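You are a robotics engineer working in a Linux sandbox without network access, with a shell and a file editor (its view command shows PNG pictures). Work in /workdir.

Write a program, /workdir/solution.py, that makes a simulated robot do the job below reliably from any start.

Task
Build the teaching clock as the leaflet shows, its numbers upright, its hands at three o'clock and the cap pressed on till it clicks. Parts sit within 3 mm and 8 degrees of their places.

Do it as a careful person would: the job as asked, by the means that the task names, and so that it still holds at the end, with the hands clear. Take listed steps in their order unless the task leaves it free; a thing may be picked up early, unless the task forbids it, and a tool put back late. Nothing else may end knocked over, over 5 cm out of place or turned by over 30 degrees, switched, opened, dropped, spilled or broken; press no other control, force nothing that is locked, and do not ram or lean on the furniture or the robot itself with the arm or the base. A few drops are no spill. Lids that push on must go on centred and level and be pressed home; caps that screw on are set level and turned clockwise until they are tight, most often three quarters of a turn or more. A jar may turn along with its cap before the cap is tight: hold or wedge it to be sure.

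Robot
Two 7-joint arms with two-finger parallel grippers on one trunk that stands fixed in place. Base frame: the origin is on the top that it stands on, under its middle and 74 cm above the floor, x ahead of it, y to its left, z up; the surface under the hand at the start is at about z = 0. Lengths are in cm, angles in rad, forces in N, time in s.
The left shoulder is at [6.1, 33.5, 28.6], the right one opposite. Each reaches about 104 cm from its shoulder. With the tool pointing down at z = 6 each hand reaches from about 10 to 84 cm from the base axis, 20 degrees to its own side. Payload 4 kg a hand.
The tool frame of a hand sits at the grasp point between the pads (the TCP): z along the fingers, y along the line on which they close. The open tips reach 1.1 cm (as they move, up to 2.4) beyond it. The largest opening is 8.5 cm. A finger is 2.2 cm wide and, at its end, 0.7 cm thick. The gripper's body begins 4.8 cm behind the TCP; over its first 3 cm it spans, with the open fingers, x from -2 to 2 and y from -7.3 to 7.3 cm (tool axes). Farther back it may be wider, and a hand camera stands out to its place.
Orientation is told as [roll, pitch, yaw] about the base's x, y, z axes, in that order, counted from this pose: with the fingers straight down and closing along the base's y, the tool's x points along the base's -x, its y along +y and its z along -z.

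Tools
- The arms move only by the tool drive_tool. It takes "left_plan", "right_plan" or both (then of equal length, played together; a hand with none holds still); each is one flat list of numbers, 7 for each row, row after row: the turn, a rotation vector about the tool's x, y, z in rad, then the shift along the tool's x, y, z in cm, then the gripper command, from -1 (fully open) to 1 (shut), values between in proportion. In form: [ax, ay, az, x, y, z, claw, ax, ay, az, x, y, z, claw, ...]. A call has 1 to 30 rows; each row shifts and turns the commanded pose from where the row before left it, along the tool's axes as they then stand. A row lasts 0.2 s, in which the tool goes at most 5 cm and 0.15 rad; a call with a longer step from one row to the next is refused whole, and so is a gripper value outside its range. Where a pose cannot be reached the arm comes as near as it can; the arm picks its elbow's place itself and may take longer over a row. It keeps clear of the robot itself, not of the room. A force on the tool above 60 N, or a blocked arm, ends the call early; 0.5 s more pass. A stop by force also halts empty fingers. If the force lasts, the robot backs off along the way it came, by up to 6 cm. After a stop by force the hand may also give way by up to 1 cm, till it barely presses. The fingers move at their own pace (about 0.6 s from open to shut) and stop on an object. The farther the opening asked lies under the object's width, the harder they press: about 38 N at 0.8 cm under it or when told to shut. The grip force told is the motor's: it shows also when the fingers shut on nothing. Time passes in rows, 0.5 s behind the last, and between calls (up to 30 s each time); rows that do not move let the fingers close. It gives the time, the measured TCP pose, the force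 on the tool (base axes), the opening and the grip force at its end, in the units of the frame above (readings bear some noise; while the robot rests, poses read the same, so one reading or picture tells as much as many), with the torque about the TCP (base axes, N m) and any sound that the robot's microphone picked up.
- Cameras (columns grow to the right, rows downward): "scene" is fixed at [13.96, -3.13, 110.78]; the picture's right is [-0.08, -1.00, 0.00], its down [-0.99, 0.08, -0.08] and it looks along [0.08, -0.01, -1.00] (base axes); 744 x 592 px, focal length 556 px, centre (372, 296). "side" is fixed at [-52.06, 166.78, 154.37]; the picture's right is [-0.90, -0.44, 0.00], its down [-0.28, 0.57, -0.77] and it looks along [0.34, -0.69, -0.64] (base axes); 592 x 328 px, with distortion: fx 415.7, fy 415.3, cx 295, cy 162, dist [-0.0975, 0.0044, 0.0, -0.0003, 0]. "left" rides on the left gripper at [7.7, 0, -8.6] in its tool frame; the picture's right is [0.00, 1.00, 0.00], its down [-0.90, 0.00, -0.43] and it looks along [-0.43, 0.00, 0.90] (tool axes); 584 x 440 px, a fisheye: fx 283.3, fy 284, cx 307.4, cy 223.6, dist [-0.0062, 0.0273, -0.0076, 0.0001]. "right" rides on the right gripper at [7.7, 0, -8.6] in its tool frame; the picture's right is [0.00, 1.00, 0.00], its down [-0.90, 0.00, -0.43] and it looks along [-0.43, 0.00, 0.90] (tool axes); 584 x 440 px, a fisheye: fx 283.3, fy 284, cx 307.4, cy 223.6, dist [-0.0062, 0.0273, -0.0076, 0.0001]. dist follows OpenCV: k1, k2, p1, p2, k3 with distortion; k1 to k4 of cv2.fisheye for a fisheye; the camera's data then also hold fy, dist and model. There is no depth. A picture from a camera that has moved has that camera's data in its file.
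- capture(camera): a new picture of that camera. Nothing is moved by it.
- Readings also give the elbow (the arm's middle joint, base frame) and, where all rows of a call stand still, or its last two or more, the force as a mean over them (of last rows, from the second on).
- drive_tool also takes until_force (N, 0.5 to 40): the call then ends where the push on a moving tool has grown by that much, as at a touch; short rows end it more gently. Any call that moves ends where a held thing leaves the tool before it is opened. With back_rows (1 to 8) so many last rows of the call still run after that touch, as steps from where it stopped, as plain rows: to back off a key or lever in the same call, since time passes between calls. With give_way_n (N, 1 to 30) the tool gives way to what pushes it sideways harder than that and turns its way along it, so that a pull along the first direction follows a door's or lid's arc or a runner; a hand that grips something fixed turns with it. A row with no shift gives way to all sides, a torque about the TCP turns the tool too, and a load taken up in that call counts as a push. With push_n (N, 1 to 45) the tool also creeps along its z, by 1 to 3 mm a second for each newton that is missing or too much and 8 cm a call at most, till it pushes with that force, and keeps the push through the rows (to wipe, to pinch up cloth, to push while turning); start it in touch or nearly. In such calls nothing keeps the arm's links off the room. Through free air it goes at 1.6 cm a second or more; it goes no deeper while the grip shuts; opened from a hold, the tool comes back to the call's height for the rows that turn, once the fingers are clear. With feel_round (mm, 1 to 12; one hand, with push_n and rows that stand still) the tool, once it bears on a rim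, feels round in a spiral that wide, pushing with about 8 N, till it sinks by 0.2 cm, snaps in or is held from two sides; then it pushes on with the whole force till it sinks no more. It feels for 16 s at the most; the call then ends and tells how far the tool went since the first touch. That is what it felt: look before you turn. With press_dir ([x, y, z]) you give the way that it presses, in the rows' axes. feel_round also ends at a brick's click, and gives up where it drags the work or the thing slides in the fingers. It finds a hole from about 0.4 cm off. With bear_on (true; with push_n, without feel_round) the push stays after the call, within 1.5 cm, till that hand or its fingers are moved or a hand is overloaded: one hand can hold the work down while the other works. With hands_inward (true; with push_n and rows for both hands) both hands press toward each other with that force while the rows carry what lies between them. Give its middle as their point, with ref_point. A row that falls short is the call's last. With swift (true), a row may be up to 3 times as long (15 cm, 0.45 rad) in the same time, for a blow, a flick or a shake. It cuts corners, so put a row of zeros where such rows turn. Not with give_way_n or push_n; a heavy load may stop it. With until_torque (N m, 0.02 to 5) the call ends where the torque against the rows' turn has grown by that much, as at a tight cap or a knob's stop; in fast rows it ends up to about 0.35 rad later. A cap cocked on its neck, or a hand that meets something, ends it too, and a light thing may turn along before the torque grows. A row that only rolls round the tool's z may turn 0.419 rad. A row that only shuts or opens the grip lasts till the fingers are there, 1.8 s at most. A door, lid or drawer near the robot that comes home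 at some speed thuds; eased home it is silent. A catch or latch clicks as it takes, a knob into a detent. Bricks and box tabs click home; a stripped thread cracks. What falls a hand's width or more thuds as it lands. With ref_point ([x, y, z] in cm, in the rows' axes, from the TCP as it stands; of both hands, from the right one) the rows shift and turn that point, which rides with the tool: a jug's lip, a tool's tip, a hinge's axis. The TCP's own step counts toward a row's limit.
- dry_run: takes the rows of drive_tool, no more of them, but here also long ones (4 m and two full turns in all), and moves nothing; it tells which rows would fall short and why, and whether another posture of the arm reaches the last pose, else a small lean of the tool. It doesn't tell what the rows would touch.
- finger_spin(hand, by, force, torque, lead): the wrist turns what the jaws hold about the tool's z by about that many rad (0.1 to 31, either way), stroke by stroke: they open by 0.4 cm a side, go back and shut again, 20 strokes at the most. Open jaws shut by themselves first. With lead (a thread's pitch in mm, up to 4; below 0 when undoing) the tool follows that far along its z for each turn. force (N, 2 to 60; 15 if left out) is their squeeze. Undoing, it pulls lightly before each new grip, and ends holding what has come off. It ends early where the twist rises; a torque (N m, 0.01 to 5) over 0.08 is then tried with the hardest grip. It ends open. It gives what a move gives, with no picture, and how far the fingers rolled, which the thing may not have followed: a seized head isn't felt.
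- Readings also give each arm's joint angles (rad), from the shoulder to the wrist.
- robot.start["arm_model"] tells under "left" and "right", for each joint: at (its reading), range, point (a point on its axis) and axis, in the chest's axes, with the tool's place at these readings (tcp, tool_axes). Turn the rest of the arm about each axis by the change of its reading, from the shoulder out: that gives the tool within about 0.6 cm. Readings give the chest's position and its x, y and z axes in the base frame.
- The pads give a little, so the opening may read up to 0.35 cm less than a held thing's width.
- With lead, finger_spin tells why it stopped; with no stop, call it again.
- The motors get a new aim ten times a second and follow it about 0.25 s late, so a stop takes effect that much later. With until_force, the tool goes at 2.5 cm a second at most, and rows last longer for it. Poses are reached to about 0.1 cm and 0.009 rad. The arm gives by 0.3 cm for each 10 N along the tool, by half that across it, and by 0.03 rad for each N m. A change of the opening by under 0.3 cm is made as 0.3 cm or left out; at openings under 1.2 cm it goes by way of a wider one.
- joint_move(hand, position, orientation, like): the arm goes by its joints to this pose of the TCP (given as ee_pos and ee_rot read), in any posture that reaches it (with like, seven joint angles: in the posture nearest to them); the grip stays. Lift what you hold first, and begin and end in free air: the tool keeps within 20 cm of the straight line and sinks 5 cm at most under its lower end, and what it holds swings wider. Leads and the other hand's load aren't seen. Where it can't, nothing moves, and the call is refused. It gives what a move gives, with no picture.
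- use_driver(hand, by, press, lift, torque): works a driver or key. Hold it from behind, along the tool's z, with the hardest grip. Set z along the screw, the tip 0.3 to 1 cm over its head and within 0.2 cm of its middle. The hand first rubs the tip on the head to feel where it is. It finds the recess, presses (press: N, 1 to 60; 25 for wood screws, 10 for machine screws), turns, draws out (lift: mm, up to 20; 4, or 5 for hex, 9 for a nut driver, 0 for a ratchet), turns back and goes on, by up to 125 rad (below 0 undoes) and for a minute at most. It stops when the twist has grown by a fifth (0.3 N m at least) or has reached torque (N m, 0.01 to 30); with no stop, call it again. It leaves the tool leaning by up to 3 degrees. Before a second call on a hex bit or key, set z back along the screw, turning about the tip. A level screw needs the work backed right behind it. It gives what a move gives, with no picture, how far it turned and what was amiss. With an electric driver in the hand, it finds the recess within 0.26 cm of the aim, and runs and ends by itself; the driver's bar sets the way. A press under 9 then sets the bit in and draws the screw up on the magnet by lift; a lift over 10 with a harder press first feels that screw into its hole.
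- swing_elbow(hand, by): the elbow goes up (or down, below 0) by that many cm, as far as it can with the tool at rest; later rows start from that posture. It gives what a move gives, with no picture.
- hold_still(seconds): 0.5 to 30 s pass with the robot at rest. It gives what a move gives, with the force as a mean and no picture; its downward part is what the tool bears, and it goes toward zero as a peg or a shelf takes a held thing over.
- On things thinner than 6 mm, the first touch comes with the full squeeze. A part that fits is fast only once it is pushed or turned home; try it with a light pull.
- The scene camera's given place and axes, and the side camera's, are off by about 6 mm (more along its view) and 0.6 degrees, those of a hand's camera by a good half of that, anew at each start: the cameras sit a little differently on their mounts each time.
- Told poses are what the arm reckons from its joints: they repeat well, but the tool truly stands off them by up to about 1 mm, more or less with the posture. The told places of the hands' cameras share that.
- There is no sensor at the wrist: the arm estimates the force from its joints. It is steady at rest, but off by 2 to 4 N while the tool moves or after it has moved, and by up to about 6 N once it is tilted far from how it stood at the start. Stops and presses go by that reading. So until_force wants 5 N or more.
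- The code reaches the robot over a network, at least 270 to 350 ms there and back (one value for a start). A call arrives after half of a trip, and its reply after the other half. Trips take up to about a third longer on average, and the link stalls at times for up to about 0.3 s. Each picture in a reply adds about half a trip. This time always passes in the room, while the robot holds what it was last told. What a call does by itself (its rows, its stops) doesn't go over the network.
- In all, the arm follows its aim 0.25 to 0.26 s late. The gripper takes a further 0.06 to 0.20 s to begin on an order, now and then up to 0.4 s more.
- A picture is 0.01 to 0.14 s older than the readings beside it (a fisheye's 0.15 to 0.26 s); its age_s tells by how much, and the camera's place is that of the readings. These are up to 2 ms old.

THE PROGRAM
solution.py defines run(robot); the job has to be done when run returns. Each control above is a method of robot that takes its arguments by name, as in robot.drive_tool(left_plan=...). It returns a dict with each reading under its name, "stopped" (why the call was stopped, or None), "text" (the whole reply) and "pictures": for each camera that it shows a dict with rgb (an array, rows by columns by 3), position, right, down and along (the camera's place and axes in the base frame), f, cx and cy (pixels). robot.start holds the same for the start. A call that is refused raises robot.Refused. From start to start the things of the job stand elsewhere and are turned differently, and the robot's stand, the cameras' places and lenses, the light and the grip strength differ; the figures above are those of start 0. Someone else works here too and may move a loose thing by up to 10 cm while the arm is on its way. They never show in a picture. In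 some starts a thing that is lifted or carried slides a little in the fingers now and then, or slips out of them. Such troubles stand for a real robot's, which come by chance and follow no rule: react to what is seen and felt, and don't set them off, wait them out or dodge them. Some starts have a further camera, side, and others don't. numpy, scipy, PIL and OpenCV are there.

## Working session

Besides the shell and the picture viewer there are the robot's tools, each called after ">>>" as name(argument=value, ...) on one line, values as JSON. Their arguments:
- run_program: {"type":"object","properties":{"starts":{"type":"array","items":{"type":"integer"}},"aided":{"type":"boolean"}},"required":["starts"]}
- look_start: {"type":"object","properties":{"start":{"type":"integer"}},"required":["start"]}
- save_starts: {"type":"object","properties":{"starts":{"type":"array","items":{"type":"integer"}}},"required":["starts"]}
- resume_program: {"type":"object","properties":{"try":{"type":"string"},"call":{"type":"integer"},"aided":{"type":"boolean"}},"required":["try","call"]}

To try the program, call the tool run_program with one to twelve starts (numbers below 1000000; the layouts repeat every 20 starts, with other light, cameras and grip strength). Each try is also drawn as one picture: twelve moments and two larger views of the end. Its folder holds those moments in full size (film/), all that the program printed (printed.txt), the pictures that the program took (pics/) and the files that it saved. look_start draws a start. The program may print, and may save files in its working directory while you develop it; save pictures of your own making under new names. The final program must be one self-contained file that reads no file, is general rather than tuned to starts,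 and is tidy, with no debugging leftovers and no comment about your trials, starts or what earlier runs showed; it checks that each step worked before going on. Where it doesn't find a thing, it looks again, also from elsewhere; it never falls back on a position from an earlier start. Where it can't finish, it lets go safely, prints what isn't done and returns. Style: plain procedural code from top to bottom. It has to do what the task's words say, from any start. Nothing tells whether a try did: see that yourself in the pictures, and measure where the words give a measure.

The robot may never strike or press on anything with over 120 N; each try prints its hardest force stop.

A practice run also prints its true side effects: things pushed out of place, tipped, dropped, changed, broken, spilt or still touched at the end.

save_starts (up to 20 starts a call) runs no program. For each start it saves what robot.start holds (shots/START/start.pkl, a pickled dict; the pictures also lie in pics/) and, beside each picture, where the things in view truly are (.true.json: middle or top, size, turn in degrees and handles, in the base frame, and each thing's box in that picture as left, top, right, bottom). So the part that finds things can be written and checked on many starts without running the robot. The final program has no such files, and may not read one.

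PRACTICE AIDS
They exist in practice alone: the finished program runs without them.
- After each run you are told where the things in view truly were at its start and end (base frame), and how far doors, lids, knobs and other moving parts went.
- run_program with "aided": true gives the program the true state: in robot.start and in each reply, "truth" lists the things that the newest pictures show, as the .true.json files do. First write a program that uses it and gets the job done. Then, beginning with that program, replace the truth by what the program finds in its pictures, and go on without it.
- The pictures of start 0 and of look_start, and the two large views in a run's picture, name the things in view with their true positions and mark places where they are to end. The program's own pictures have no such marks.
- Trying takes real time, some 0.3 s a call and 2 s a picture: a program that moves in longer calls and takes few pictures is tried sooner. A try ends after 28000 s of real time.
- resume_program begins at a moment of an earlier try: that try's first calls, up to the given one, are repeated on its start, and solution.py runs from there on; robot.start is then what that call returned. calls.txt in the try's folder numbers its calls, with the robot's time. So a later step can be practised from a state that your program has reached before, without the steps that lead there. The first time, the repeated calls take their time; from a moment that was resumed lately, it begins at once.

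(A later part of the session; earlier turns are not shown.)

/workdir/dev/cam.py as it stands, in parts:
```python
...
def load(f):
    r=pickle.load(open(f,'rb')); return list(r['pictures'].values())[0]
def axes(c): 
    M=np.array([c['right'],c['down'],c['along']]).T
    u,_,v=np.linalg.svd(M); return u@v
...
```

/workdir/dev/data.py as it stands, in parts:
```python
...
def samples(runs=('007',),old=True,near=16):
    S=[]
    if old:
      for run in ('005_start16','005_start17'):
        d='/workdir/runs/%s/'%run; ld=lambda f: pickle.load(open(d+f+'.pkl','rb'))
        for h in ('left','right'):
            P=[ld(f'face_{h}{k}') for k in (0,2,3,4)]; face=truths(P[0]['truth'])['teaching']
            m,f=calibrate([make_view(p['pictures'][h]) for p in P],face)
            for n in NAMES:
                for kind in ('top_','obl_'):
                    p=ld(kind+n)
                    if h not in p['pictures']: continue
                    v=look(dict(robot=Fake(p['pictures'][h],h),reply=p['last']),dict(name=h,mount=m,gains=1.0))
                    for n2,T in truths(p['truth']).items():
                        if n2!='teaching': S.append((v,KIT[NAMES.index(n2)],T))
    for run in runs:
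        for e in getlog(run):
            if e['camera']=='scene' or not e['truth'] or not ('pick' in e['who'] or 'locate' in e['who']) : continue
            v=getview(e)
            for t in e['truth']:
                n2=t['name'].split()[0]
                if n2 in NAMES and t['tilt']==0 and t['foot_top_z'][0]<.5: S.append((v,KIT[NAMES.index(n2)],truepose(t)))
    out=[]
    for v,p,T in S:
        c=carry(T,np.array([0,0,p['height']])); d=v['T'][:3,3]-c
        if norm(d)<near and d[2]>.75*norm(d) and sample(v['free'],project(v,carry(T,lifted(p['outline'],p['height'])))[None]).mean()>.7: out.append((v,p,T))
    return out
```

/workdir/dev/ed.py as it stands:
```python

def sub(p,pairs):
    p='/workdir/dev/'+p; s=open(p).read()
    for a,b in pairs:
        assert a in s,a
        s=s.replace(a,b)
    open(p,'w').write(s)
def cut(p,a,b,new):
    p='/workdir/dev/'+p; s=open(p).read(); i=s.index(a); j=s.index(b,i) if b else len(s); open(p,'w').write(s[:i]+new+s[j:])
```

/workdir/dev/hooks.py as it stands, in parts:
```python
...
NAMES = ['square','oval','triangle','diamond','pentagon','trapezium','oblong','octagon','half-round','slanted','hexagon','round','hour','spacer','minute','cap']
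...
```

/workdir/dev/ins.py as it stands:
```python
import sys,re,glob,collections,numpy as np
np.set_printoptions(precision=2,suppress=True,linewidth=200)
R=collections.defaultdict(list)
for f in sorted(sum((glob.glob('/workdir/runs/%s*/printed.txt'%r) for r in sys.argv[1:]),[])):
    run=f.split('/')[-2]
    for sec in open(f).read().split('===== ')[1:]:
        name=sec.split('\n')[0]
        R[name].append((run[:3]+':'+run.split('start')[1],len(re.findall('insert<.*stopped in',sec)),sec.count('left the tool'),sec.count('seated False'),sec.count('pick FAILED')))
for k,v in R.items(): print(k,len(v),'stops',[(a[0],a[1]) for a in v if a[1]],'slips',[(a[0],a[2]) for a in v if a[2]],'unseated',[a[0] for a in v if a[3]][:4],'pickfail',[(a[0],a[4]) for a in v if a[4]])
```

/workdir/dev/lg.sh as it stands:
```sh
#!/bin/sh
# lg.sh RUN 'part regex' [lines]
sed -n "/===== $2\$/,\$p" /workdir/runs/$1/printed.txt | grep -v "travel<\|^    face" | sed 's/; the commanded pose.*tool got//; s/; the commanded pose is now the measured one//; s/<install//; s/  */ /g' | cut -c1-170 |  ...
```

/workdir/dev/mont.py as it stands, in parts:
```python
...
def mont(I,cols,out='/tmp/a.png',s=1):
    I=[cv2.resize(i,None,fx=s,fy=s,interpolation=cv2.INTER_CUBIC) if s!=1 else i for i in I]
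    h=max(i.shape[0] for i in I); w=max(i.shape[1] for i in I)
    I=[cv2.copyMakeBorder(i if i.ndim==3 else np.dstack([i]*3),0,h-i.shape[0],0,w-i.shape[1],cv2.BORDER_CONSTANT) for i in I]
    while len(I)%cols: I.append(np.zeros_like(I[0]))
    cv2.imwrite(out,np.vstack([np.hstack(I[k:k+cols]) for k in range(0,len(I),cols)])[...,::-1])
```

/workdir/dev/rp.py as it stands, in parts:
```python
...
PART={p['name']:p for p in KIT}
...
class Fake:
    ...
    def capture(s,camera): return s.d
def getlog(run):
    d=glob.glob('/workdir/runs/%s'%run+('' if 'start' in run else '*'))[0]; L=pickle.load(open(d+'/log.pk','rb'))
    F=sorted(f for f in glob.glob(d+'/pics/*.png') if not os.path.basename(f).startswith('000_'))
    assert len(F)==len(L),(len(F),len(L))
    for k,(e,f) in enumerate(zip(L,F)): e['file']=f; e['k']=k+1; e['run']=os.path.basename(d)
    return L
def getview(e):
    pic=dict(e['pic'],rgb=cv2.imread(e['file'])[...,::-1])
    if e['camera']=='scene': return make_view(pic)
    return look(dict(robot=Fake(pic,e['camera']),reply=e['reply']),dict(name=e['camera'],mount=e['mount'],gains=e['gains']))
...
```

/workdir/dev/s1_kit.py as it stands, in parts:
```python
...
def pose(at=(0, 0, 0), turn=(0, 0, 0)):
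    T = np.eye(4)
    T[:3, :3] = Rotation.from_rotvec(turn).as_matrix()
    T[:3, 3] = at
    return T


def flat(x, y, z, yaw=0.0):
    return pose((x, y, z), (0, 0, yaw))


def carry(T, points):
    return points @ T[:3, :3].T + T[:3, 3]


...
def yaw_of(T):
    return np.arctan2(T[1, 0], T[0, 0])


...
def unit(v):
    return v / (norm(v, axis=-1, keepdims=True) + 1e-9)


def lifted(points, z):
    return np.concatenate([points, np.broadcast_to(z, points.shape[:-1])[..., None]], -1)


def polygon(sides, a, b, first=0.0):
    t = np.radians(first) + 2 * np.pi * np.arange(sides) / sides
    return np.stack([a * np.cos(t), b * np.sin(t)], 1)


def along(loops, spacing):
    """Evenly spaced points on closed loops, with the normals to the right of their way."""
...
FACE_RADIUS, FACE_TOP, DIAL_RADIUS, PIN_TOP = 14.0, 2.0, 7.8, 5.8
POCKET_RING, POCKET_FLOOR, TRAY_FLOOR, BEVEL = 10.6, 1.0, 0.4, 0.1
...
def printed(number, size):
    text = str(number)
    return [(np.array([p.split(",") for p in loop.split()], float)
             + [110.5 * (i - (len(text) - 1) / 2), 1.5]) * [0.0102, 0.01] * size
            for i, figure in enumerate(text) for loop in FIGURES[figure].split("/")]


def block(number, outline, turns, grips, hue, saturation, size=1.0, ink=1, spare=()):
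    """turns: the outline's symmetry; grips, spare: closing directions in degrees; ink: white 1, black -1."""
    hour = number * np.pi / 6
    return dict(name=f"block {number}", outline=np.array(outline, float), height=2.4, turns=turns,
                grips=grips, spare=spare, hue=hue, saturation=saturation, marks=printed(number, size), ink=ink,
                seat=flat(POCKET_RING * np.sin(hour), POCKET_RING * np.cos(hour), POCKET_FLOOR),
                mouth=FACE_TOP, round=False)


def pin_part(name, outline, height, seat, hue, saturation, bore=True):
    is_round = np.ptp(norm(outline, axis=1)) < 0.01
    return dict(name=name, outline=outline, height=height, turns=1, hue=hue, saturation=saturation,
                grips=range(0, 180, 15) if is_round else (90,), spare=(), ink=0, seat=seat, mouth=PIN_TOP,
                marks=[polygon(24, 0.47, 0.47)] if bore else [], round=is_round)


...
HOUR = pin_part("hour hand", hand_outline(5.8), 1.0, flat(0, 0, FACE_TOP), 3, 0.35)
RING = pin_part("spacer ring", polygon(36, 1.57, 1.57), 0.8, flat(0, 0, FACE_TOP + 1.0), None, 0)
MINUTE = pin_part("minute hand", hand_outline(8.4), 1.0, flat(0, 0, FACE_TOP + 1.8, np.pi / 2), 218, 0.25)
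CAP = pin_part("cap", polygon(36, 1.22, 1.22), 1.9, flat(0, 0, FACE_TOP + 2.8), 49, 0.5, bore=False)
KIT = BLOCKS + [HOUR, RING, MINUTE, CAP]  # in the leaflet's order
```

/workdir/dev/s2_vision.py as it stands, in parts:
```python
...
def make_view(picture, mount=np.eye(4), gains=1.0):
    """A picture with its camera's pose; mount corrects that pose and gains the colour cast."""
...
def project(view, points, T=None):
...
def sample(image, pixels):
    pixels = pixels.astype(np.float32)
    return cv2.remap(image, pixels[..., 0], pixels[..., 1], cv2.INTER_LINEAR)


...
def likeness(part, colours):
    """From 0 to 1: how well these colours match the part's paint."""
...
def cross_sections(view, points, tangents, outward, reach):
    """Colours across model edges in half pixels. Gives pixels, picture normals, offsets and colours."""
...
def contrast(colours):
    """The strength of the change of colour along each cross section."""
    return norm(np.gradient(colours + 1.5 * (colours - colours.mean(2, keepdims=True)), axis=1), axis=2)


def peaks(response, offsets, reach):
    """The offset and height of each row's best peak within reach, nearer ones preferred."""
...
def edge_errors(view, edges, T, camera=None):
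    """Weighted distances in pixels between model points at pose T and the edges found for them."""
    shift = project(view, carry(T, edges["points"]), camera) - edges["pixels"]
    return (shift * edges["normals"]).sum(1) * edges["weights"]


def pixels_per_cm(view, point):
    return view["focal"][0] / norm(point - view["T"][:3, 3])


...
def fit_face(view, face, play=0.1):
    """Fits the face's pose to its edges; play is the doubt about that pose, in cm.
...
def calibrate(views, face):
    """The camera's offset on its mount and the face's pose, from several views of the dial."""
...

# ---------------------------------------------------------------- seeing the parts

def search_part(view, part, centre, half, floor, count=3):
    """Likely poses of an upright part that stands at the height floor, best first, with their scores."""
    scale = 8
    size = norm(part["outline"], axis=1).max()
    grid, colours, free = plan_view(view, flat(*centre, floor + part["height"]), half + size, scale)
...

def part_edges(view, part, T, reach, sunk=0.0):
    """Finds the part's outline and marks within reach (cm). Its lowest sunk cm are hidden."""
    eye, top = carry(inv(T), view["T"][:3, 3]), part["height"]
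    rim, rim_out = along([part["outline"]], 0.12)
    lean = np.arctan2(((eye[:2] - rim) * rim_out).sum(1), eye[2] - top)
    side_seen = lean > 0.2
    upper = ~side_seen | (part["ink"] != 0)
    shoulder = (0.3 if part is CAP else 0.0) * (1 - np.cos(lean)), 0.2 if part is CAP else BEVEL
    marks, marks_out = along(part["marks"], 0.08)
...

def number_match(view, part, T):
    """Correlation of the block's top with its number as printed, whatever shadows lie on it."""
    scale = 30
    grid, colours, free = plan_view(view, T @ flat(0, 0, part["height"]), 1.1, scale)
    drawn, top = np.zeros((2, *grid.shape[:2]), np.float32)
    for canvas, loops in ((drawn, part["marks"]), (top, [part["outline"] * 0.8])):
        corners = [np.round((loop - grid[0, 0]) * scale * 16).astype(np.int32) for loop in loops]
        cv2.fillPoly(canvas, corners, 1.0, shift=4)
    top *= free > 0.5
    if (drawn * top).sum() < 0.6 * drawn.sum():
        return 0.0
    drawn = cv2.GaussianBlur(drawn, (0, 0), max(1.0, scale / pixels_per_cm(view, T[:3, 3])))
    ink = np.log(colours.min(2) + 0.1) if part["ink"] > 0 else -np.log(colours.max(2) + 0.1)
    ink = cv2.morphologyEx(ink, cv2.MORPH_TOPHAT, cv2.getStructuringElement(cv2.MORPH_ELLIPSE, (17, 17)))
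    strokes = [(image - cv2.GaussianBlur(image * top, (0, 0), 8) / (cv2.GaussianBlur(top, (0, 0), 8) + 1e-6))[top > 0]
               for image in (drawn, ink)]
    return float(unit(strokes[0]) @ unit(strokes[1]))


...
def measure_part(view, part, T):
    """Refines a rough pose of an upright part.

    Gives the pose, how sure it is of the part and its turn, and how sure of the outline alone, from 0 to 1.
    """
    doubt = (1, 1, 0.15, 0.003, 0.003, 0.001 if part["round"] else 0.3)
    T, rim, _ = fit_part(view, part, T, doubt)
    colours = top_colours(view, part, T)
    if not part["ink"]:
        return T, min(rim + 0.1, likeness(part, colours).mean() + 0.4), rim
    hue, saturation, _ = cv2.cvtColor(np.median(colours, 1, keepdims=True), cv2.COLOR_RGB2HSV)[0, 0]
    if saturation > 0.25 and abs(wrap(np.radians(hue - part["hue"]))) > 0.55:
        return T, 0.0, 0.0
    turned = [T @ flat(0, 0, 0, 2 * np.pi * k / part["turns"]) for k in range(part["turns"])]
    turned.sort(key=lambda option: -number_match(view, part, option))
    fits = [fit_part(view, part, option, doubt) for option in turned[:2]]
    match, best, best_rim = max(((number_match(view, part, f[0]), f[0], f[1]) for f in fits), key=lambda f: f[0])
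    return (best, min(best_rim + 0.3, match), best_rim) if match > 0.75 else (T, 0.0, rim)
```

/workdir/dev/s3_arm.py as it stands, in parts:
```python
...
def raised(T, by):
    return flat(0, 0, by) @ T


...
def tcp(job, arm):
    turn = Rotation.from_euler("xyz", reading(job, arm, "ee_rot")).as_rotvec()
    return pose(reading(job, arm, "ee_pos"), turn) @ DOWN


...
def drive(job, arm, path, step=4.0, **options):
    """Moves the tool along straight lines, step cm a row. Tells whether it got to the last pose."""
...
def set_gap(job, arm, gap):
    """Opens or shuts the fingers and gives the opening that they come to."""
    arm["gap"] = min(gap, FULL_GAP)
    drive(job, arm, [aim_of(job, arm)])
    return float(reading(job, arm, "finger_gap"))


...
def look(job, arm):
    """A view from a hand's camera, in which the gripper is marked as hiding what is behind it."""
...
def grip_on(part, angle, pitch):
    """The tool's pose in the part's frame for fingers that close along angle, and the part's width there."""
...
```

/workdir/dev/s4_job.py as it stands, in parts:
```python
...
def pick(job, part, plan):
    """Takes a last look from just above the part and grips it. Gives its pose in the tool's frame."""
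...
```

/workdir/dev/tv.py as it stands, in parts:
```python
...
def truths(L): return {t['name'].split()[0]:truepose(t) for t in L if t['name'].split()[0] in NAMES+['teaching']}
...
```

```bash
cd /workdir
cat > /tmp/a.py <<'E'
exec(open('/workdir/dev/rp.py').read())
import re,collections
G=collections.defaultdict(list)
for f in glob.glob('/workdir/runs/00[89]*/printed.txt'):
    for sec in open(f).read().split('===== ')[1:]:
        G[sec.split('\n')[0]]+=[float(g) for g in re.findall(r'set_gap<pick.*gap (\S+)',sec)]
for k,v in G.items(): print(k,np.unique(np.round(v,1)),np.unique([round(grip_on(PART[k],np.radians(a),0)[1],2) for a in PART[k]['grips']]))
ims=[]
def crop(v,c,half=32,s=6):
    u=project(v,c); M=np.array([[-s,0,half*s+s*u[0]],[0,-s,half*s+s*u[1]]])
    return cv2.warpAffine((v['image'].clip(0,1)*255).astype(np.uint8),M,(2*half*s,2*half*s),flags=cv2.INTER_CUBIC)
for run in ('005_start16','005_start17'):
    p=pickle.load(open('/workdir/runs/%s/side_cap.pkl'%run,'rb')); h=list(p['pictures'])[0]
    v=make_view(p['pictures'][h]); t=tcp(dict(reply=p['last']),dict(name=h)); print(v['T'][:3,3],t[:3,3])
    m=likeness(CAP,v['image'])>.5; n,lab,st,ce=cv2.connectedComponentsWithStats(m.astype(np.uint8)); k=1+np.argmin(norm(ce[1:]-[300,220],axis=1)+1e3*(st[1:,4]<300))
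    u=ce[k]; s=5; half=40; M=np.array([[-s,0,half*s+s*u[0]],[0,-s,half*s+s*u[1]]]); ims.append(cv2.warpAffine((v['image'].clip(0,1)*255).astype(np.uint8),M,(400,400),flags=cv2.INTER_CUBIC))
L=getlog('009_start10')
for e in L[59:]:
    if e['camera']=='scene': continue
    v=getview(e); c=np.array([26.8,18.2,6.]); u=project(v,c)
    if norm(u-[300,220])<200 and norm(v['T'][:3,3]-c)<32: ims.append(crop(v,c,40,5))
mont(ims[:10],5)
E
python3 /tmp/a.py
```

```text
block 1 [2.9] [2.9]
block 2 [0.6 2.6 4. ] [2.57]
block 3 [3.4 3.5] [3.45]
block 4 [2.6 2.7] [2.67]
block 5 [3.5] [3.58]
block 6 [2.6] [2.6]
block 7 [2.2] [2.2 3.7]
block 8 [3.4 3.5] [3.46]
block 9 [2.7] [2.7]
block 10 [3.] [2.4  2.96]
block 11 [3.4 3.5] [3.43]
block 12 [3.4 3.5] [3.43]
hour hand [3.6] [3.59]
spacer ring [3.1 3.2] [3.13 3.14]
minute hand [3.6] [3.59]
cap [0.  2.4 2.5 2.6 3.9] [2.43 2.44]
[ 38.07 -18.77  11.01] [ 47.83 -18.64   5.05]
[ 33.96 -13.6   10.98] [ 43.73 -13.46   5.07]
```

View /tmp/a.png

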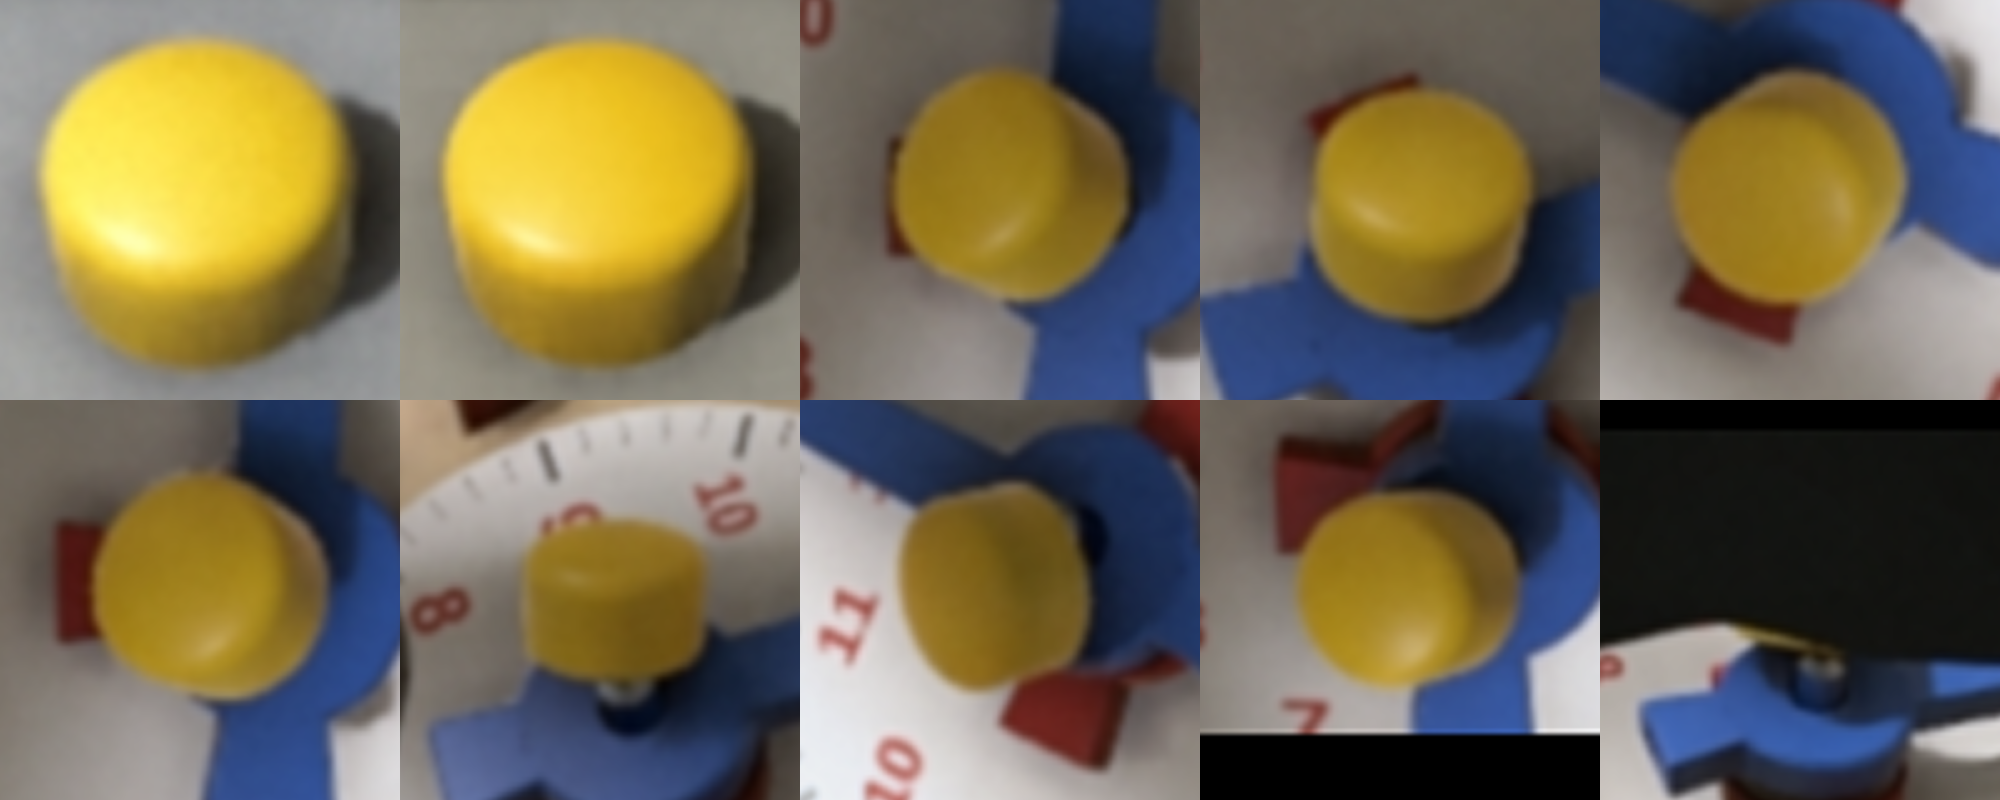

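```bash
cd /workdir
cat > /tmp/a.py <<'E'
exec(open('/workdir/dev/rp.py').read())
ims=[]
for s in (10,11):
    F=sorted(glob.glob('/workdir/runs/009_start%d/film/*'%s)); print([os.path.basename(f) for f in F][-5:])
    for f in glob.glob('/workdir/runs/009_start%d/pics/000_s*.png'%s)+F[-1:]: ims.append(cv2.resize(cv2.imread(f)[...,::-1],(620,440)))
mont(ims,3)
E
python3 /tmp/a.py; grep -h "blocked" runs/009_start11/printed.txt | cut -c1-330;  grep -B1 -m1 "blocked" runs/009_start10/printed.txt | cut -c1-130; dev/lg.sh 009_start11 hour.hand 14 | grep -v PIC
```

```text
['07_334s.png', '08_466s.png', '09_578s.png', '10_725s.png', '11_781s.png']
['07_449s.png', '08_619s.png', '09_707s.png', '10_838s.png', '11_980s.png']
  #448 t971 joint r travel<look_from<look_at<locate<in [ 45.42 -56.69  13.16] F [ 1.  -1.5  0.6] gap 8.53 0.0 [-1.02  1.07 -1.03  1.24  0.64  1.63  2.56] stopped (right hand): the arm was blocked (hand on something outside); the commanded pose is now the measured one {'the right wrist leant on something, up to 37 N': '', 'hardes
    saw cap None {}
  #357 t761 joint r travel<look_from<look_at<locate<in [ 50.58 -52.13  12.09] F [ 1.4  0.6 -2.8] gap 8.52 0.0 [-0.6   0.88 -0.56  
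===== hour hand
 plan hour hand [ 30.4 41.67 0.4 0. 0. -87.84] 4 [('left', 90.0, 0.6, 4, 0.84), ('left', 90.0, 0.75, 4, 0.9)]
 saw hour hand [ 30.46 41.67 0.4 0. 0. -87.92] {}
 #257 t484 drive l pick [30.49 40.68 3.13] F [-0.9 0.1 1.5] gap 5.05 0.0 
 #258 t486 drive l set_gap<pick [30.49 40.68 3.16] F [-0.5 -0.1 2. ] gap 3.59 42.7 
 pick ok
 #259 t490 drive l install [21.97 5.93 9.37] F [-0.8 1.1 0.4] gap 3.59 42.2 
 fit held_pose [ 0.06 0.02 -0.11 -0.01 0.04 -0.1 ] [0.93 0.68]
 held [ 0.06 0.02 -0.11 -0.01 0.04 -0.1 ]
 #261 t491 drive l insert [21.98 5.95 9.01] F [-1.2 0.6 0.9] gap 3.59 42.8 
 #262 t492 drive l insert [21.98 5.94 8.54] F [-1. 1. 2.] gap 0.0 30.1 stopped in row 4 (left hand): the held thing left the tool 
 #263 t493 drive l insert [22. 5.97 9.42] F [-1.5 0.8 0.2] gap 0.0 30.4 
```

View /tmp/a.png

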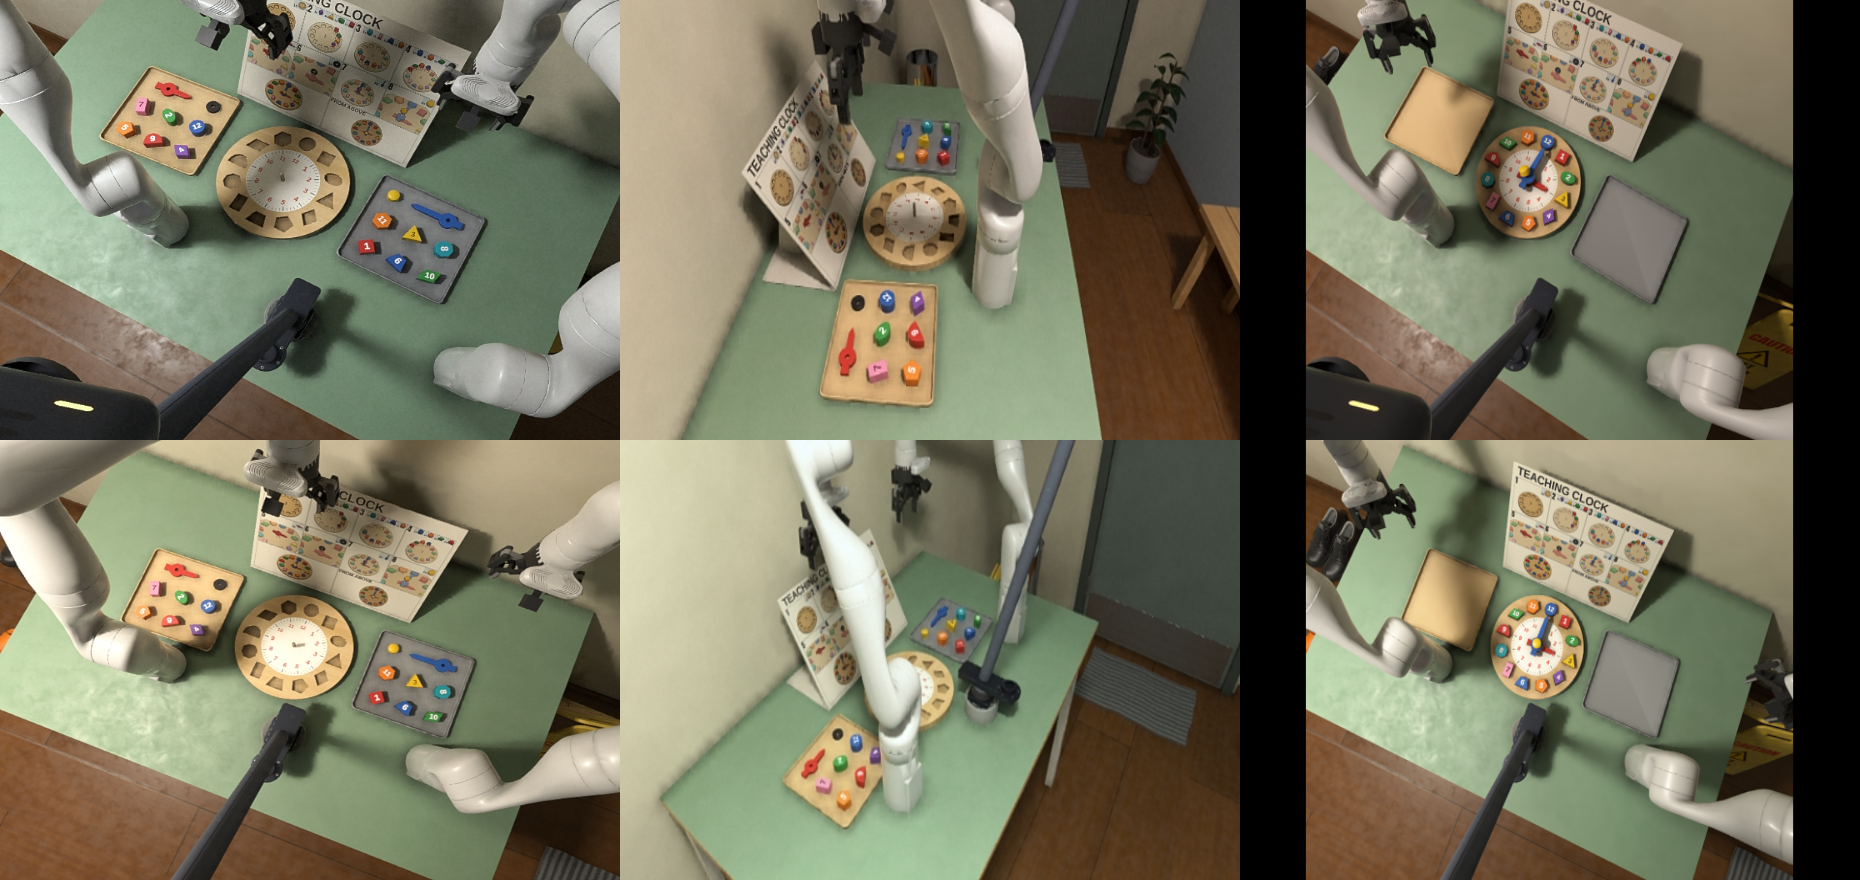

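```bash
cd /workdir; sed -n 69,73p runs/009_start13/calls.txt | cut -c1-150; cat dev/s1_kit.py dev/s2_vision.py dev/s3_arm.py > solution.py; cat >> solution.py <<'E'
def run(robot):
    np.set_printoptions(precision=2,suppress=True)
    arm=dict(name='left',aim=None,gap=0); job=dict(robot=robot,reply=robot.start)
    def rep(s):
        r=job['reply']; print(s,r['time_s'],r['left_ee_pos'],r['left_wrist_force'],r['left_finger_gap'],r['stopped'],{a:b for a,b in r.items() if not a.startswith(('left','right','chest','truth','pictures','text','time','stopped','arm_model'))})
        print('   ',[(t['centre'],t['yaw'],t['tilt']) for t in robot.capture(camera='left')['truth'] if t['name'][:4] in('oval','teac')])
    rep('start'); T=tcp(job,arm)
    down=(T[:3,:3].T@[0,0,-1]).tolist()
    job['reply']=robot.drive_tool(left_plan=[0,0,0,0,0,0,1]*3,push_n=10,feel_round=3,press_dir=down); rep('feel'); print(job['reply']['text'][:500])
    arm['aim']=None
    drive(job,arm,[tcp(job,arm)]); rep('still')
    drive(job,arm,[raised(T,-1.2)],step=.15,until_force=9); rep('down')
    set_gap(job,arm,3.4); rep('open')
E
```

```text
69 151.8 s capture
70 153.4 s drive_tool
71 156.0 s drive_tool
72 157.3 s drive_tool
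73 157.7 s capture
```

>>> resume_program(try="009_start13", call=70, aided=true)

```text
start 13: the program ran to its end; ended at 163 s after 9 calls; force stops 0; side effects: none; picture: runs/010_start13/film.png
truly, at the start (base frame, cm): teaching clock face middle [26.8, 7.0, 2.9], turned -90.0 degrees; oblong number block middle [29.4, 42.5, 1.6], turned -73.0 degrees; oval number block middle [29.1, 35.6, 1.6], turned -128.0 degrees; round number block middle [28.7, 28.7, 1.6], turned -43.0 degrees; pentagon number block middle [22.7, 42.8, 1.6], turned -108.0 degrees; half-round number block middle [22.3, 36.0, 1.6], turned -63.0 degrees; diamond number block middle [21.9, 29.0, 1.6], turned -18.0 degrees; hexagon number block middle [28.1, -14.3, 1.6], turned -112.0 degrees; triangle number block middle [29.0, -21.0, 1.6], turned -72.0 degrees; octagon number block middle [28.8, -28.1, 1.6], turned -147.0 degrees; square number block middle [21.2, -14.6, 1.6], turned -52.0 degrees; trapezium number block middle [21.5, -21.5, 1.6], turned -107.0 degrees; slanted number block middle [21.9, -28.4, 1.6], turned -77.0 degrees; hour hand middle [36.1, 38.4, 0.9], turned 177.0 degrees; spacer ring middle [35.6, 28.5, 0.8], turned -93.0 degrees; minute hand middle [35.4, -23.2, 0.9], turned 3.0 degrees
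truly, at the end (base frame, cm): teaching clock face middle [26.8, 7.0, 2.9], turned -90.0 degrees; oblong number block middle [29.4, 42.5, 1.6], turned -73.0 degrees; oval number block middle [32.2, -2.2, 2.2], turned -91.0 degrees; round number block middle [28.7, 28.7, 1.6], turned -43.0 degrees; pentagon number block middle [22.7, 42.8, 1.6], turned -108.0 degrees; half-round number block middle [22.3, 36.0, 1.6], turned -63.0 degrees; diamond number block middle [21.9, 29.0, 1.6], turned -18.0 degrees; hexagon number block middle [28.1, -14.3, 1.6], turned -112.0 degrees; triangle number block middle [29.0, -21.0, 1.6], turned -72.0 degrees; octagon number block middle [28.8, -28.1, 1.6], turned -147.0 degrees; square number block middle [36.0, 1.7, 2.2], turned -90.0 degrees; trapezium number block middle [21.5, -21.5, 1.6], turned -107.0 degrees; slanted number block middle [21.9, -28.4, 1.6], turned -77.0 degrees; hour hand middle [36.1, 38.4, 0.9], turned 177.0 degrees; spacer ring middle [35.6, 28.5, 0.8], turned -93.0 degrees; minute hand middle [35.4, -23.2, 0.9], turned 3.0 degrees
start 153.4 [32.11, -1.67, 6.21] [0.3, 0.5, -0.3] 2.56 None {}
    [([26.8, 7.0, 2.9], -90.0, 0), ([32.1, -2.2, 3.6], -90.0, 0)]
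feel 156.9 [32.17, -1.7, 4.82] [0.6, 0.3, 0.1] 2.56 stopped in row 3 (left hand): it sank and bears again, or is held from two sides; the commanded pose is now the measured one {'the left tool went since the first touch': [0.03, -0.04, -0.8]}
    [([26.8, 7.0, 2.9], -90.0, 0), ([32.1, -2.2, 2.2], -90.0, 0)]
time_s: 156.9
left_ee_pos: [32.17, -1.7, 4.82]
left_ee_rot: [0.003, 0.302, 1.564]
left_wrist_force: [0.6, 0.3, 0.1]
left_mean force: [0.0, 0.84, 4.55]
left_torque: [-0.2, 0.17, 0.31]
left_finger_gap: 2.56
left_gripper_force: 19.8
left_joint angles: [0.424, 0.672, -0.478, 2.107, 0.349, 0.218, 0.466]
left_elbow: [29.9, 22.9, 61.71]
right_ee_pos: [30.0, -49.97, 20.01]
right_ee_rot: [0.002, 0.299, -0.696]
right_wrist_force: [-1.4, 0.0, -2.4]
right_mean force: [-1.52, -0.05, -2.48]
right_torque: [-0.
still 158.6 [32.18, -1.69, 4.82] [0.6, -0.1, -0.1] 2.56 None {}
    [([26.8, 7.0, 2.9], -90.0, 0), ([32.1, -2.2, 2.2], -90.0, 0)]
down 160.6 [32.1, -1.7, 5.04] [0.3, -0.4, -0.4] 2.56 None {}
    [([26.8, 7.0, 2.9], -90.0, 0), ([32.1, -2.2, 2.4], -90.0, 0)]
open 162.5 [32.1, -1.7, 5.04] [0.3, -0.5, -0.2] 3.41 None {}
    [([26.8, 7.0, 2.9], -90.0, 0), ([32.2, -2.2, 2.2], -91.0, 0)]
```

```bash
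cd /workdir
cp -r dev /tmp/dev_v1; cat > /tmp/e.py <<'E'
exec(open('/workdir/dev/ed.py').read())
cut('s2_vision.py','def part_edges','def number_match','''def visible_edges(part, eye, spacing):
    """The edges that an eye sees, in the part's frame: rows of point, tangent, outward direction and kind."""
    top = part["height"]
    rim, out = along([part["outline"]], spacing)
    rays = unit(eye - lifted(rim, top))
    facing = (rays[:, :2] * out).sum(1)
    side_seen, groups = facing > 0.2, []

    def add(points, tangents, outward, kind):
        groups.append(np.column_stack([points, np.broadcast_to(tangents, points.shape), outward,
                                       np.broadcast_to(kind, len(points))]))

    for z, up, bevel, marks in ((top, 1, part["shoulder"], part["marks"]), (0, -1, BEVEL, part["bore"])):
        end_seen = (eye[2] - z) * up > 0
        crease = side_seen & end_seen
        slope = np.where(crease, CREASE_SLOPE, np.arctan2(abs(facing), abs(rays[:, 2])))
        points = lifted(rim - out * bevel * (1 - np.cos(slope))[:, None], z - up * bevel * (1 - np.sin(slope)))
        shown = (side_seen != end_seen) | crease & (part["ink"] != 0)
        add(points[shown], lifted(out[:, ::-1] * [-1, 1], 0.0)[shown], lifted(out, up * 0.5)[shown],
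            np.where(crease, CREASE, SILHOUETTE)[shown])
        if abs(rays[0, 2]) > 0.25 and end_seen:
            points, normals = along(marks, spacing * 0.67)
            add(lifted(points, z - up * BEVEL / 2 * (not part["ink"])), lifted(normals[:, ::-1] * [-1, 1], 0.0),
                lifted(normals, 0.0), MARK)
    if abs(rays[0, 2]) < 0.8:
        bearings = np.angle((eye[:2] - part["outline"]) @ [1, 1j] / (eye[:2] @ [1, 1j]))
        heights = np.arange(BEVEL, top - part["shoulder"], spacing)
        for k, way in ((bearings.argmin(), 1), (bearings.argmax(), -1)):
            add(lifted(np.tile(part["outline"][k], (len(heights), 1)), heights), (0, 0, 1),
                np.tile(way * np.cross((0, 0, 1), rays[0]), (len(heights), 1)), SILHOUETTE)
    rows = np.vstack(groups)
    return rows[:, :3], rows[:, 3:6], rows[:, 6:9], rows[:, 9]


def part_edges(view, part, T, reach, sunk=0.0):
    """Finds the part's edges within reach (cm) of their expected places. Its lowest sunk cm are hidden."""
    points, tangents, outward, kind = visible_edges(part, carry(inv(T), view["T"][:3, 3]), 0.12)
    reach = max(reach * pixels_per_cm(view, T[:3, 3]), 1.5)
    pixels, normals, offsets, colours, free = cross_sections(
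        view, carry(T, points), tangents @ T[:3, :3].T, outward @ T[:3, :3].T, reach)
    response, paint = contrast(colours), likeness(part, colours)
    inside, outside = np.roll(paint, 4, 1), np.roll(paint, -4, 1)
    response[kind == SILHOUETTE] *= (np.minimum(0.35 + 2 * inside, 1) * (1 - 0.7 * outside))[kind == SILHOUETTE]
    inked = (kind == MARK) & (part["ink"] != 0)
    response[inked] = -2 * np.gradient(colours.min(2) if part["ink"] > 0 else -colours.max(2), axis=1)[inked]
    offset, height = peaks(response, offsets, reach)
    shown = free & (points[:, 2] >= sunk)
    weights = np.clip(height / 0.03 - 0.3, 0, 1) * np.where(inked | (kind == SILHOUETTE), 1.0, 0.5)
    return dict(points=points[shown], normals=normals[shown], weights=weights[shown], is_mark=kind[shown] == MARK,
                pixels=(pixels + normals * offset[:, None])[shown])


def fit_part(views, part, start, doubt, sunk=0.0):
    """Fits a part's pose to its edges in some views; doubt is that of start along and about the part's axes.

    Gives the pose and the shares of the outline and of the marks that were found there.
    """
    T, x = start, np.zeros(8)
    stiffness = 1.0 / np.r_[doubt, 0.3, 0.1]
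    for reach in (0.4, 0.25, 0.15, 0.1):
        edges = [part_edges(view, part, T, reach, sunk) for view in views]
        weights, is_mark = (np.concatenate([found[key] for found in edges]) for key in ("weights", "is_mark"))
        if min(len(found["points"]) for found in edges) < 20:
            return start, 0.0, 0.0

        def errors(x):
            moved, bloom = start @ pose(x[:3], x[3:6]), np.where(is_mark, x[6], x[7]) * weights
            return np.concatenate([edge_errors(view, found, moved) for view, found in zip(views, edges)]) + bloom

        for _ in range(3):
            now = errors(x)
            trust = 1 / np.sqrt(1 + (now / (0.1 + 4 * reach)) ** 2)
            slopes = np.stack([errors(x + step) - now for step in np.eye(8) * 1e-4], 1) / 1e-4
            x = x - np.linalg.lstsq(np.vstack([slopes * trust[:, None], np.diag(stiffness)]),
                                    np.r_[now * trust, x * stiffness], rcond=None)[0]
        T = start @ pose(x[:3], x[3:6])
    hit = (weights > 0.1) & (abs(errors(x)) < weights)
    shares = [hit[kind].mean() if kind.any() else 1.0 for kind in (~is_mark, is_mark)]
    return T, shares[0], shares[1]


''')
sub('s2_vision.py',[('fit_part(view, part, T, doubt)','fit_part([view], part, T, doubt)'),('fit_part(view, part, option, doubt)','fit_part([view], part, option, doubt)'),
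('# ---------------------------------------------------------------- seeing the parts\n','# ---------------------------------------------------------------- seeing the parts\n\nSILHOUETTE, CREASE, MARK = range(3)\nCREASE_SLOPE = 0.0\n\n')])
sub('s1_kit.py',[('mouth=FACE_TOP, round=False)','mouth=FACE_TOP, round=False, shoulder=BEVEL, bore=[], grip_height=0.85)'),
('def pin_part(name, outline, height, seat, hue, saturation, bore=True):','def pin_part(name, outline, height, seat, hue, saturation):'),
('''marks=[polygon(24, 0.47, 0.47)] if bore else [], round=is_round)''','''marks=bore, bore=bore, round=is_round, shoulder=BEVEL, grip_height=0.12)'''),
('''    is_round = np.ptp(norm(outline, axis=1)) < 0.01
''','''    is_round, bore = np.ptp(norm(outline, axis=1)) < 0.01, [polygon(24, 0.47, 0.47)]
'''),
('''CAP = pin_part("cap", polygon(36, 1.22, 1.22), 1.9, flat(0, 0, FACE_TOP + 2.8), 49, 0.5, bore=False)''',
'''CAP = pin_part("cap", polygon(36, 1.28, 1.28), 1.8, flat(0, 0, FACE_TOP + 2.9), 49, 0.5)
CAP.update(marks=[], shoulder=0.4, grip_height=0.4)''')])
E
python3 /tmp/e.py
cat > /tmp/a.py <<'E'
exec(open('/workdir/dev/rp.py').read())
# multi-view cap fit
groups=[]
for run in ('005_start16','005_start17'):
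    d='/workdir/runs/%s/'%run; ld=lambda f: pickle.load(open(d+f+'.pkl','rb'))
    h='right'; P=[ld(f'face_{h}{k}') for k in (0,2,3,4)]; face=truths(P[0]['truth'])['teaching']
    m,f=calibrate([make_view(p['pictures'][h]) for p in P],face)
    V=[look(dict(robot=Fake(p['pictures'][h],h),reply=p['last']),dict(name=h,mount=m,gains=1.0)) for p in [ld(k+'cap') for k in ('top_','obl_','side_')]]
    t=tcp(dict(reply=ld('top_cap')['last']),dict(name=h)); T=search_part(V[0],CAP,t[:2,3],12,.4)[0][0]; groups.append((V,T))
L=getlog('008_start15'); face=L[-1]['face']; V=[]
for e in L[70:]:
    if e['camera']=='scene': continue
    v=getview(e); c=face[:3,3]+[0,0,6]
    if norm(project(v,c)-[300,200])<170 and norm(v['T'][:3,3]-c)<30 and sample(v['free'],project(v,c)[None,None])[0,0]>.5: V.append(v)
print(len(V)); groups.append((V,face@CAP['seat']))
L=getlog('009_start10'); V=[]
for e in L[59:]:
    if e['camera']=='scene': continue
    v=getview(e); c=np.array([26.8,18.2,6.])
    if norm(project(v,c)-[300,200])<170 and norm(v['T'][:3,3]-c)<30: V.append(v)
groups.append((V[:7],pose((26.8,17.8,5.3),(-.5,0,0))))
res=[]
for R in (1.24,1.27,1.3):
  for H in (1.6,1.7,1.8,1.9,2.0):
    for sh in (.3,.45,.6):
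        C=dict(CAP,outline=polygon(36,R,R),height=H,shoulder=sh); row=[R,H,sh]; zs=[]
        for g,(V,T) in enumerate(groups):
            T2,rim,_=fit_part(V,C,T,(1,1,1,.3 if g==3 else .003,.3 if g==3 else .003,.001))
            e=np.concatenate([edge_errors(v,part_edges(v,C,T2,.15),T2) for v in V]); row.append(np.mean(np.minimum(abs(e),1))); zs.append(T2[2,3])
        res.append(row+zs)
res=np.array(res); print(res[np.argsort(res[:,3:7].sum(1))[:8]])
E
python3 /tmp/a.py
```

```text
7
[[ 1.3    1.6    0.45   0.457  0.339  0.394  0.315  0.422  0.42   4.824  5.452]
 [ 1.3    1.7    0.6    0.464  0.335  0.391  0.345  0.423  0.416  4.84   5.436]
 [ 1.3    2.     0.45   0.425  0.335  0.386  0.395  0.014  0.017  4.416  4.849]
 [ 1.3    2.     0.3    0.426  0.348  0.38   0.401 -0.085 -0.079  4.293  4.752]
 [ 1.3    1.9    0.3    0.434  0.352  0.386  0.398  0.014  0.018  4.397  4.834]
 [ 1.3    2.     0.6    0.459  0.373  0.407  0.401  0.109  0.11   4.555  5.001]
 [ 1.3    1.9    0.45   0.452  0.373  0.408  0.414  0.111  0.118  4.53   4.978]
 [ 1.3    1.8    0.3    0.453  0.392  0.41   0.4    0.114  0.118  4.509  4.98 ]]
```

```bash
cd /workdir; cat > /tmp/e.py <<'E'
exec(open('/workdir/dev/ed.py').read())
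sub('s1_kit.py',[('polygon(36, 1.28, 1.28), 1.8, flat(0, 0, FACE_TOP + 2.9)','polygon(36, 1.3, 1.3), 1.6, flat(0, 0, FACE_TOP + 2.8)'),('shoulder=0.4,','shoulder=0.45,'),('polygon(36, 1.57, 1.57)','polygon(36, 1.6, 1.6)')])
E
python3 /tmp/e.py; cat > dev/bias.py <<'E'
exec(open('/workdir/dev/rp.py').read())
import collections
D=[]
for d in sorted(sum((glob.glob('/workdir/runs/%s*'%r) for r in sys.argv[1:]),[])):
    L=getlog(os.path.basename(d)); seen=set()
    for e in L:
        kind='held' if 'insert' in e['who'] else 'pick' if 'pick' in e['who'] else None
        if not kind or (kind,e['part']) in seen or e['part']=='cap': continue
        seen.add((kind,e['part'])); p=PART[e['part']]; n=NAMES[[q['name'] for q in KIT].index(e['part'])]
        t=truths(e['truth']); tr=[x for x in e['truth'] if x['name'].startswith(n)]
        if n not in t or tr[0]['tilt']>0: continue
        v=getview(e); v['image']=v['image'].astype(np.float16); v['free']=v['free'].astype(np.uint8); T=t[n]
        if kind=='held':
            face=fit_face(dict(v,image=v['image'].astype(np.float32),free=v['free'].astype(np.float32)),e['face'])[0]
            if face is None: continue
            T=face@inv(t['teaching'])@T
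        D.append((kind,p,v,T))
for CREASE_SLOPE in (0,.4,.8):
    E=collections.defaultdict(list)
    for kind,p,v,T in D:
        v=dict(v,image=v['image'].astype(np.float32),free=v['free'].astype(np.float32))
        T2,rim,mk=fit_part([v],p,T,(.5,.5,.2,.01,.01,.001 if p['round'] else .2))
        if rim<.4: continue
        err=T2[:3,3]-T[:3,3]; x=unit(v['T'][:2,3]-T[:2,3])
        E[p['name'],kind].append(np.r_[err[:2]@x,err[2],np.degrees(yaw_of(inv(T)@T2)),rim])
    print('slope',CREASE_SLOPE)
    for kind in ('held','pick'):
        M=np.array([np.mean(E[p['name'],kind],0) for p in KIT[:-1]]); A=np.vstack([E[p['name'],kind] for p in KIT[:-1]])
        print(kind,'rms',np.sqrt((A**2).mean(0)).round(3)); print('  lat',M[:,0].round(2)); print('  z  ',M[:,1].round(2)); print('  rim',M[:,3].round(2))
E
python3 dev/bias.py 008 009
```

```text
slope 0
held rms [0.05  0.129 0.487 0.904]
  lat [ 0.01 -0.04  0.01 -0.   -0.04  0.01 -0.02 -0.02 -0.03 -0.02  0.01  0.03 -0.02 -0.03 -0.03]
  z   [-0.06 -0.12 -0.05 -0.18 -0.17 -0.11 -0.04 -0.12 -0.11 -0.18 -0.06  0.04 -0.13 -0.14 -0.12]
  rim [0.99 0.96 0.91 0.94 0.7  0.9  0.96 0.96 0.93 0.99 0.6  0.94 0.84 0.89 0.83]
pick rms [0.055 0.106 0.413 0.945]
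  lat [ 0.04 -0.01  0.03 -0.02  0.04  0.    0.04 -0.    0.03  0.03 -0.01  0.01  0.01  0.04 -0.01]
  z   [-0.01 -0.13 -0.03 -0.18  0.05 -0.13 -0.01 -0.13  0.01 -0.05 -0.06 -0.06 -0.06 -0.03 -0.11]
  rim [0.96 0.99 0.95 0.97 0.89 0.85 0.97 0.91 0.98 0.98 0.92 0.98 0.96 0.85 0.94]
slope 0.4
held rms [0.05  0.125 0.493 0.9  ]
  lat [ 0.01 -0.04  0.01  0.   -0.04  0.01 -0.02 -0.02 -0.03 -0.02  0.01  0.04 -0.02 -0.03 -0.03]
  z   [-0.05 -0.12 -0.03 -0.17 -0.16 -0.1  -0.03 -0.12 -0.11 -0.17 -0.06  0.04 -0.13 -0.14 -0.12]
  rim [0.99 0.95 0.9  0.93 0.7  0.87 0.96 0.97 0.93 0.99 0.6  0.94 0.84 0.89 0.83]
pick rms [0.055 0.106 0.413 0.945]
  lat [ 0.04 -0.01  0.03 -0.02  0.04  0.    0.04 -0.    0.03  0.03 -0.01  0.01  0.01  0.04 -0.01]
  z   [-0.01 -0.13 -0.03 -0.18  0.05 -0.14 -0.01 -0.13  0.01 -0.05 -0.06 -0.06 -0.06 -0.03 -0.11]
  rim [0.96 0.99 0.94 0.97 0.89 0.85 0.97 0.91 0.98 0.98 0.92 0.98 0.96 0.85 0.94]
slope 0.8
held rms [0.05  0.122 0.507 0.866]
  lat [ 0.02 -0.04  0.02  0.   -0.04  0.01 -0.01 -0.01 -0.03 -0.02  0.01  0.04 -0.02 -0.03 -0.03]
  z   [-0.03 -0.12 -0.01 -0.15 -0.15 -0.1  -0.03 -0.11 -0.12 -0.17 -0.06  0.05 -0.13 -0.14 -0.12]
  rim [0.94 0.93 0.76 0.91 0.67 0.86 0.95 0.88 0.92 0.9  0.6  0.92 0.84 0.89 0.83]
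pick rms [0.055 0.105 0.412 0.946]
  lat [ 0.04 -0.    0.03 -0.02  0.04  0.    0.04 -0.    0.03  0.03 -0.01  0.01  0.01  0.04 -0.01]
  z   [-0.01 -0.13 -0.03 -0.17  0.05 -0.14 -0.01 -0.13  0.01 -0.05 -0.06 -0.06 -0.06 -0.03 -0.11]
  rim [0.96 0.99 0.94 0.97 0.89 0.86 0.97 0.91 0.98 0.99 0.92 0.98 0.96 0.85 0.94]
```

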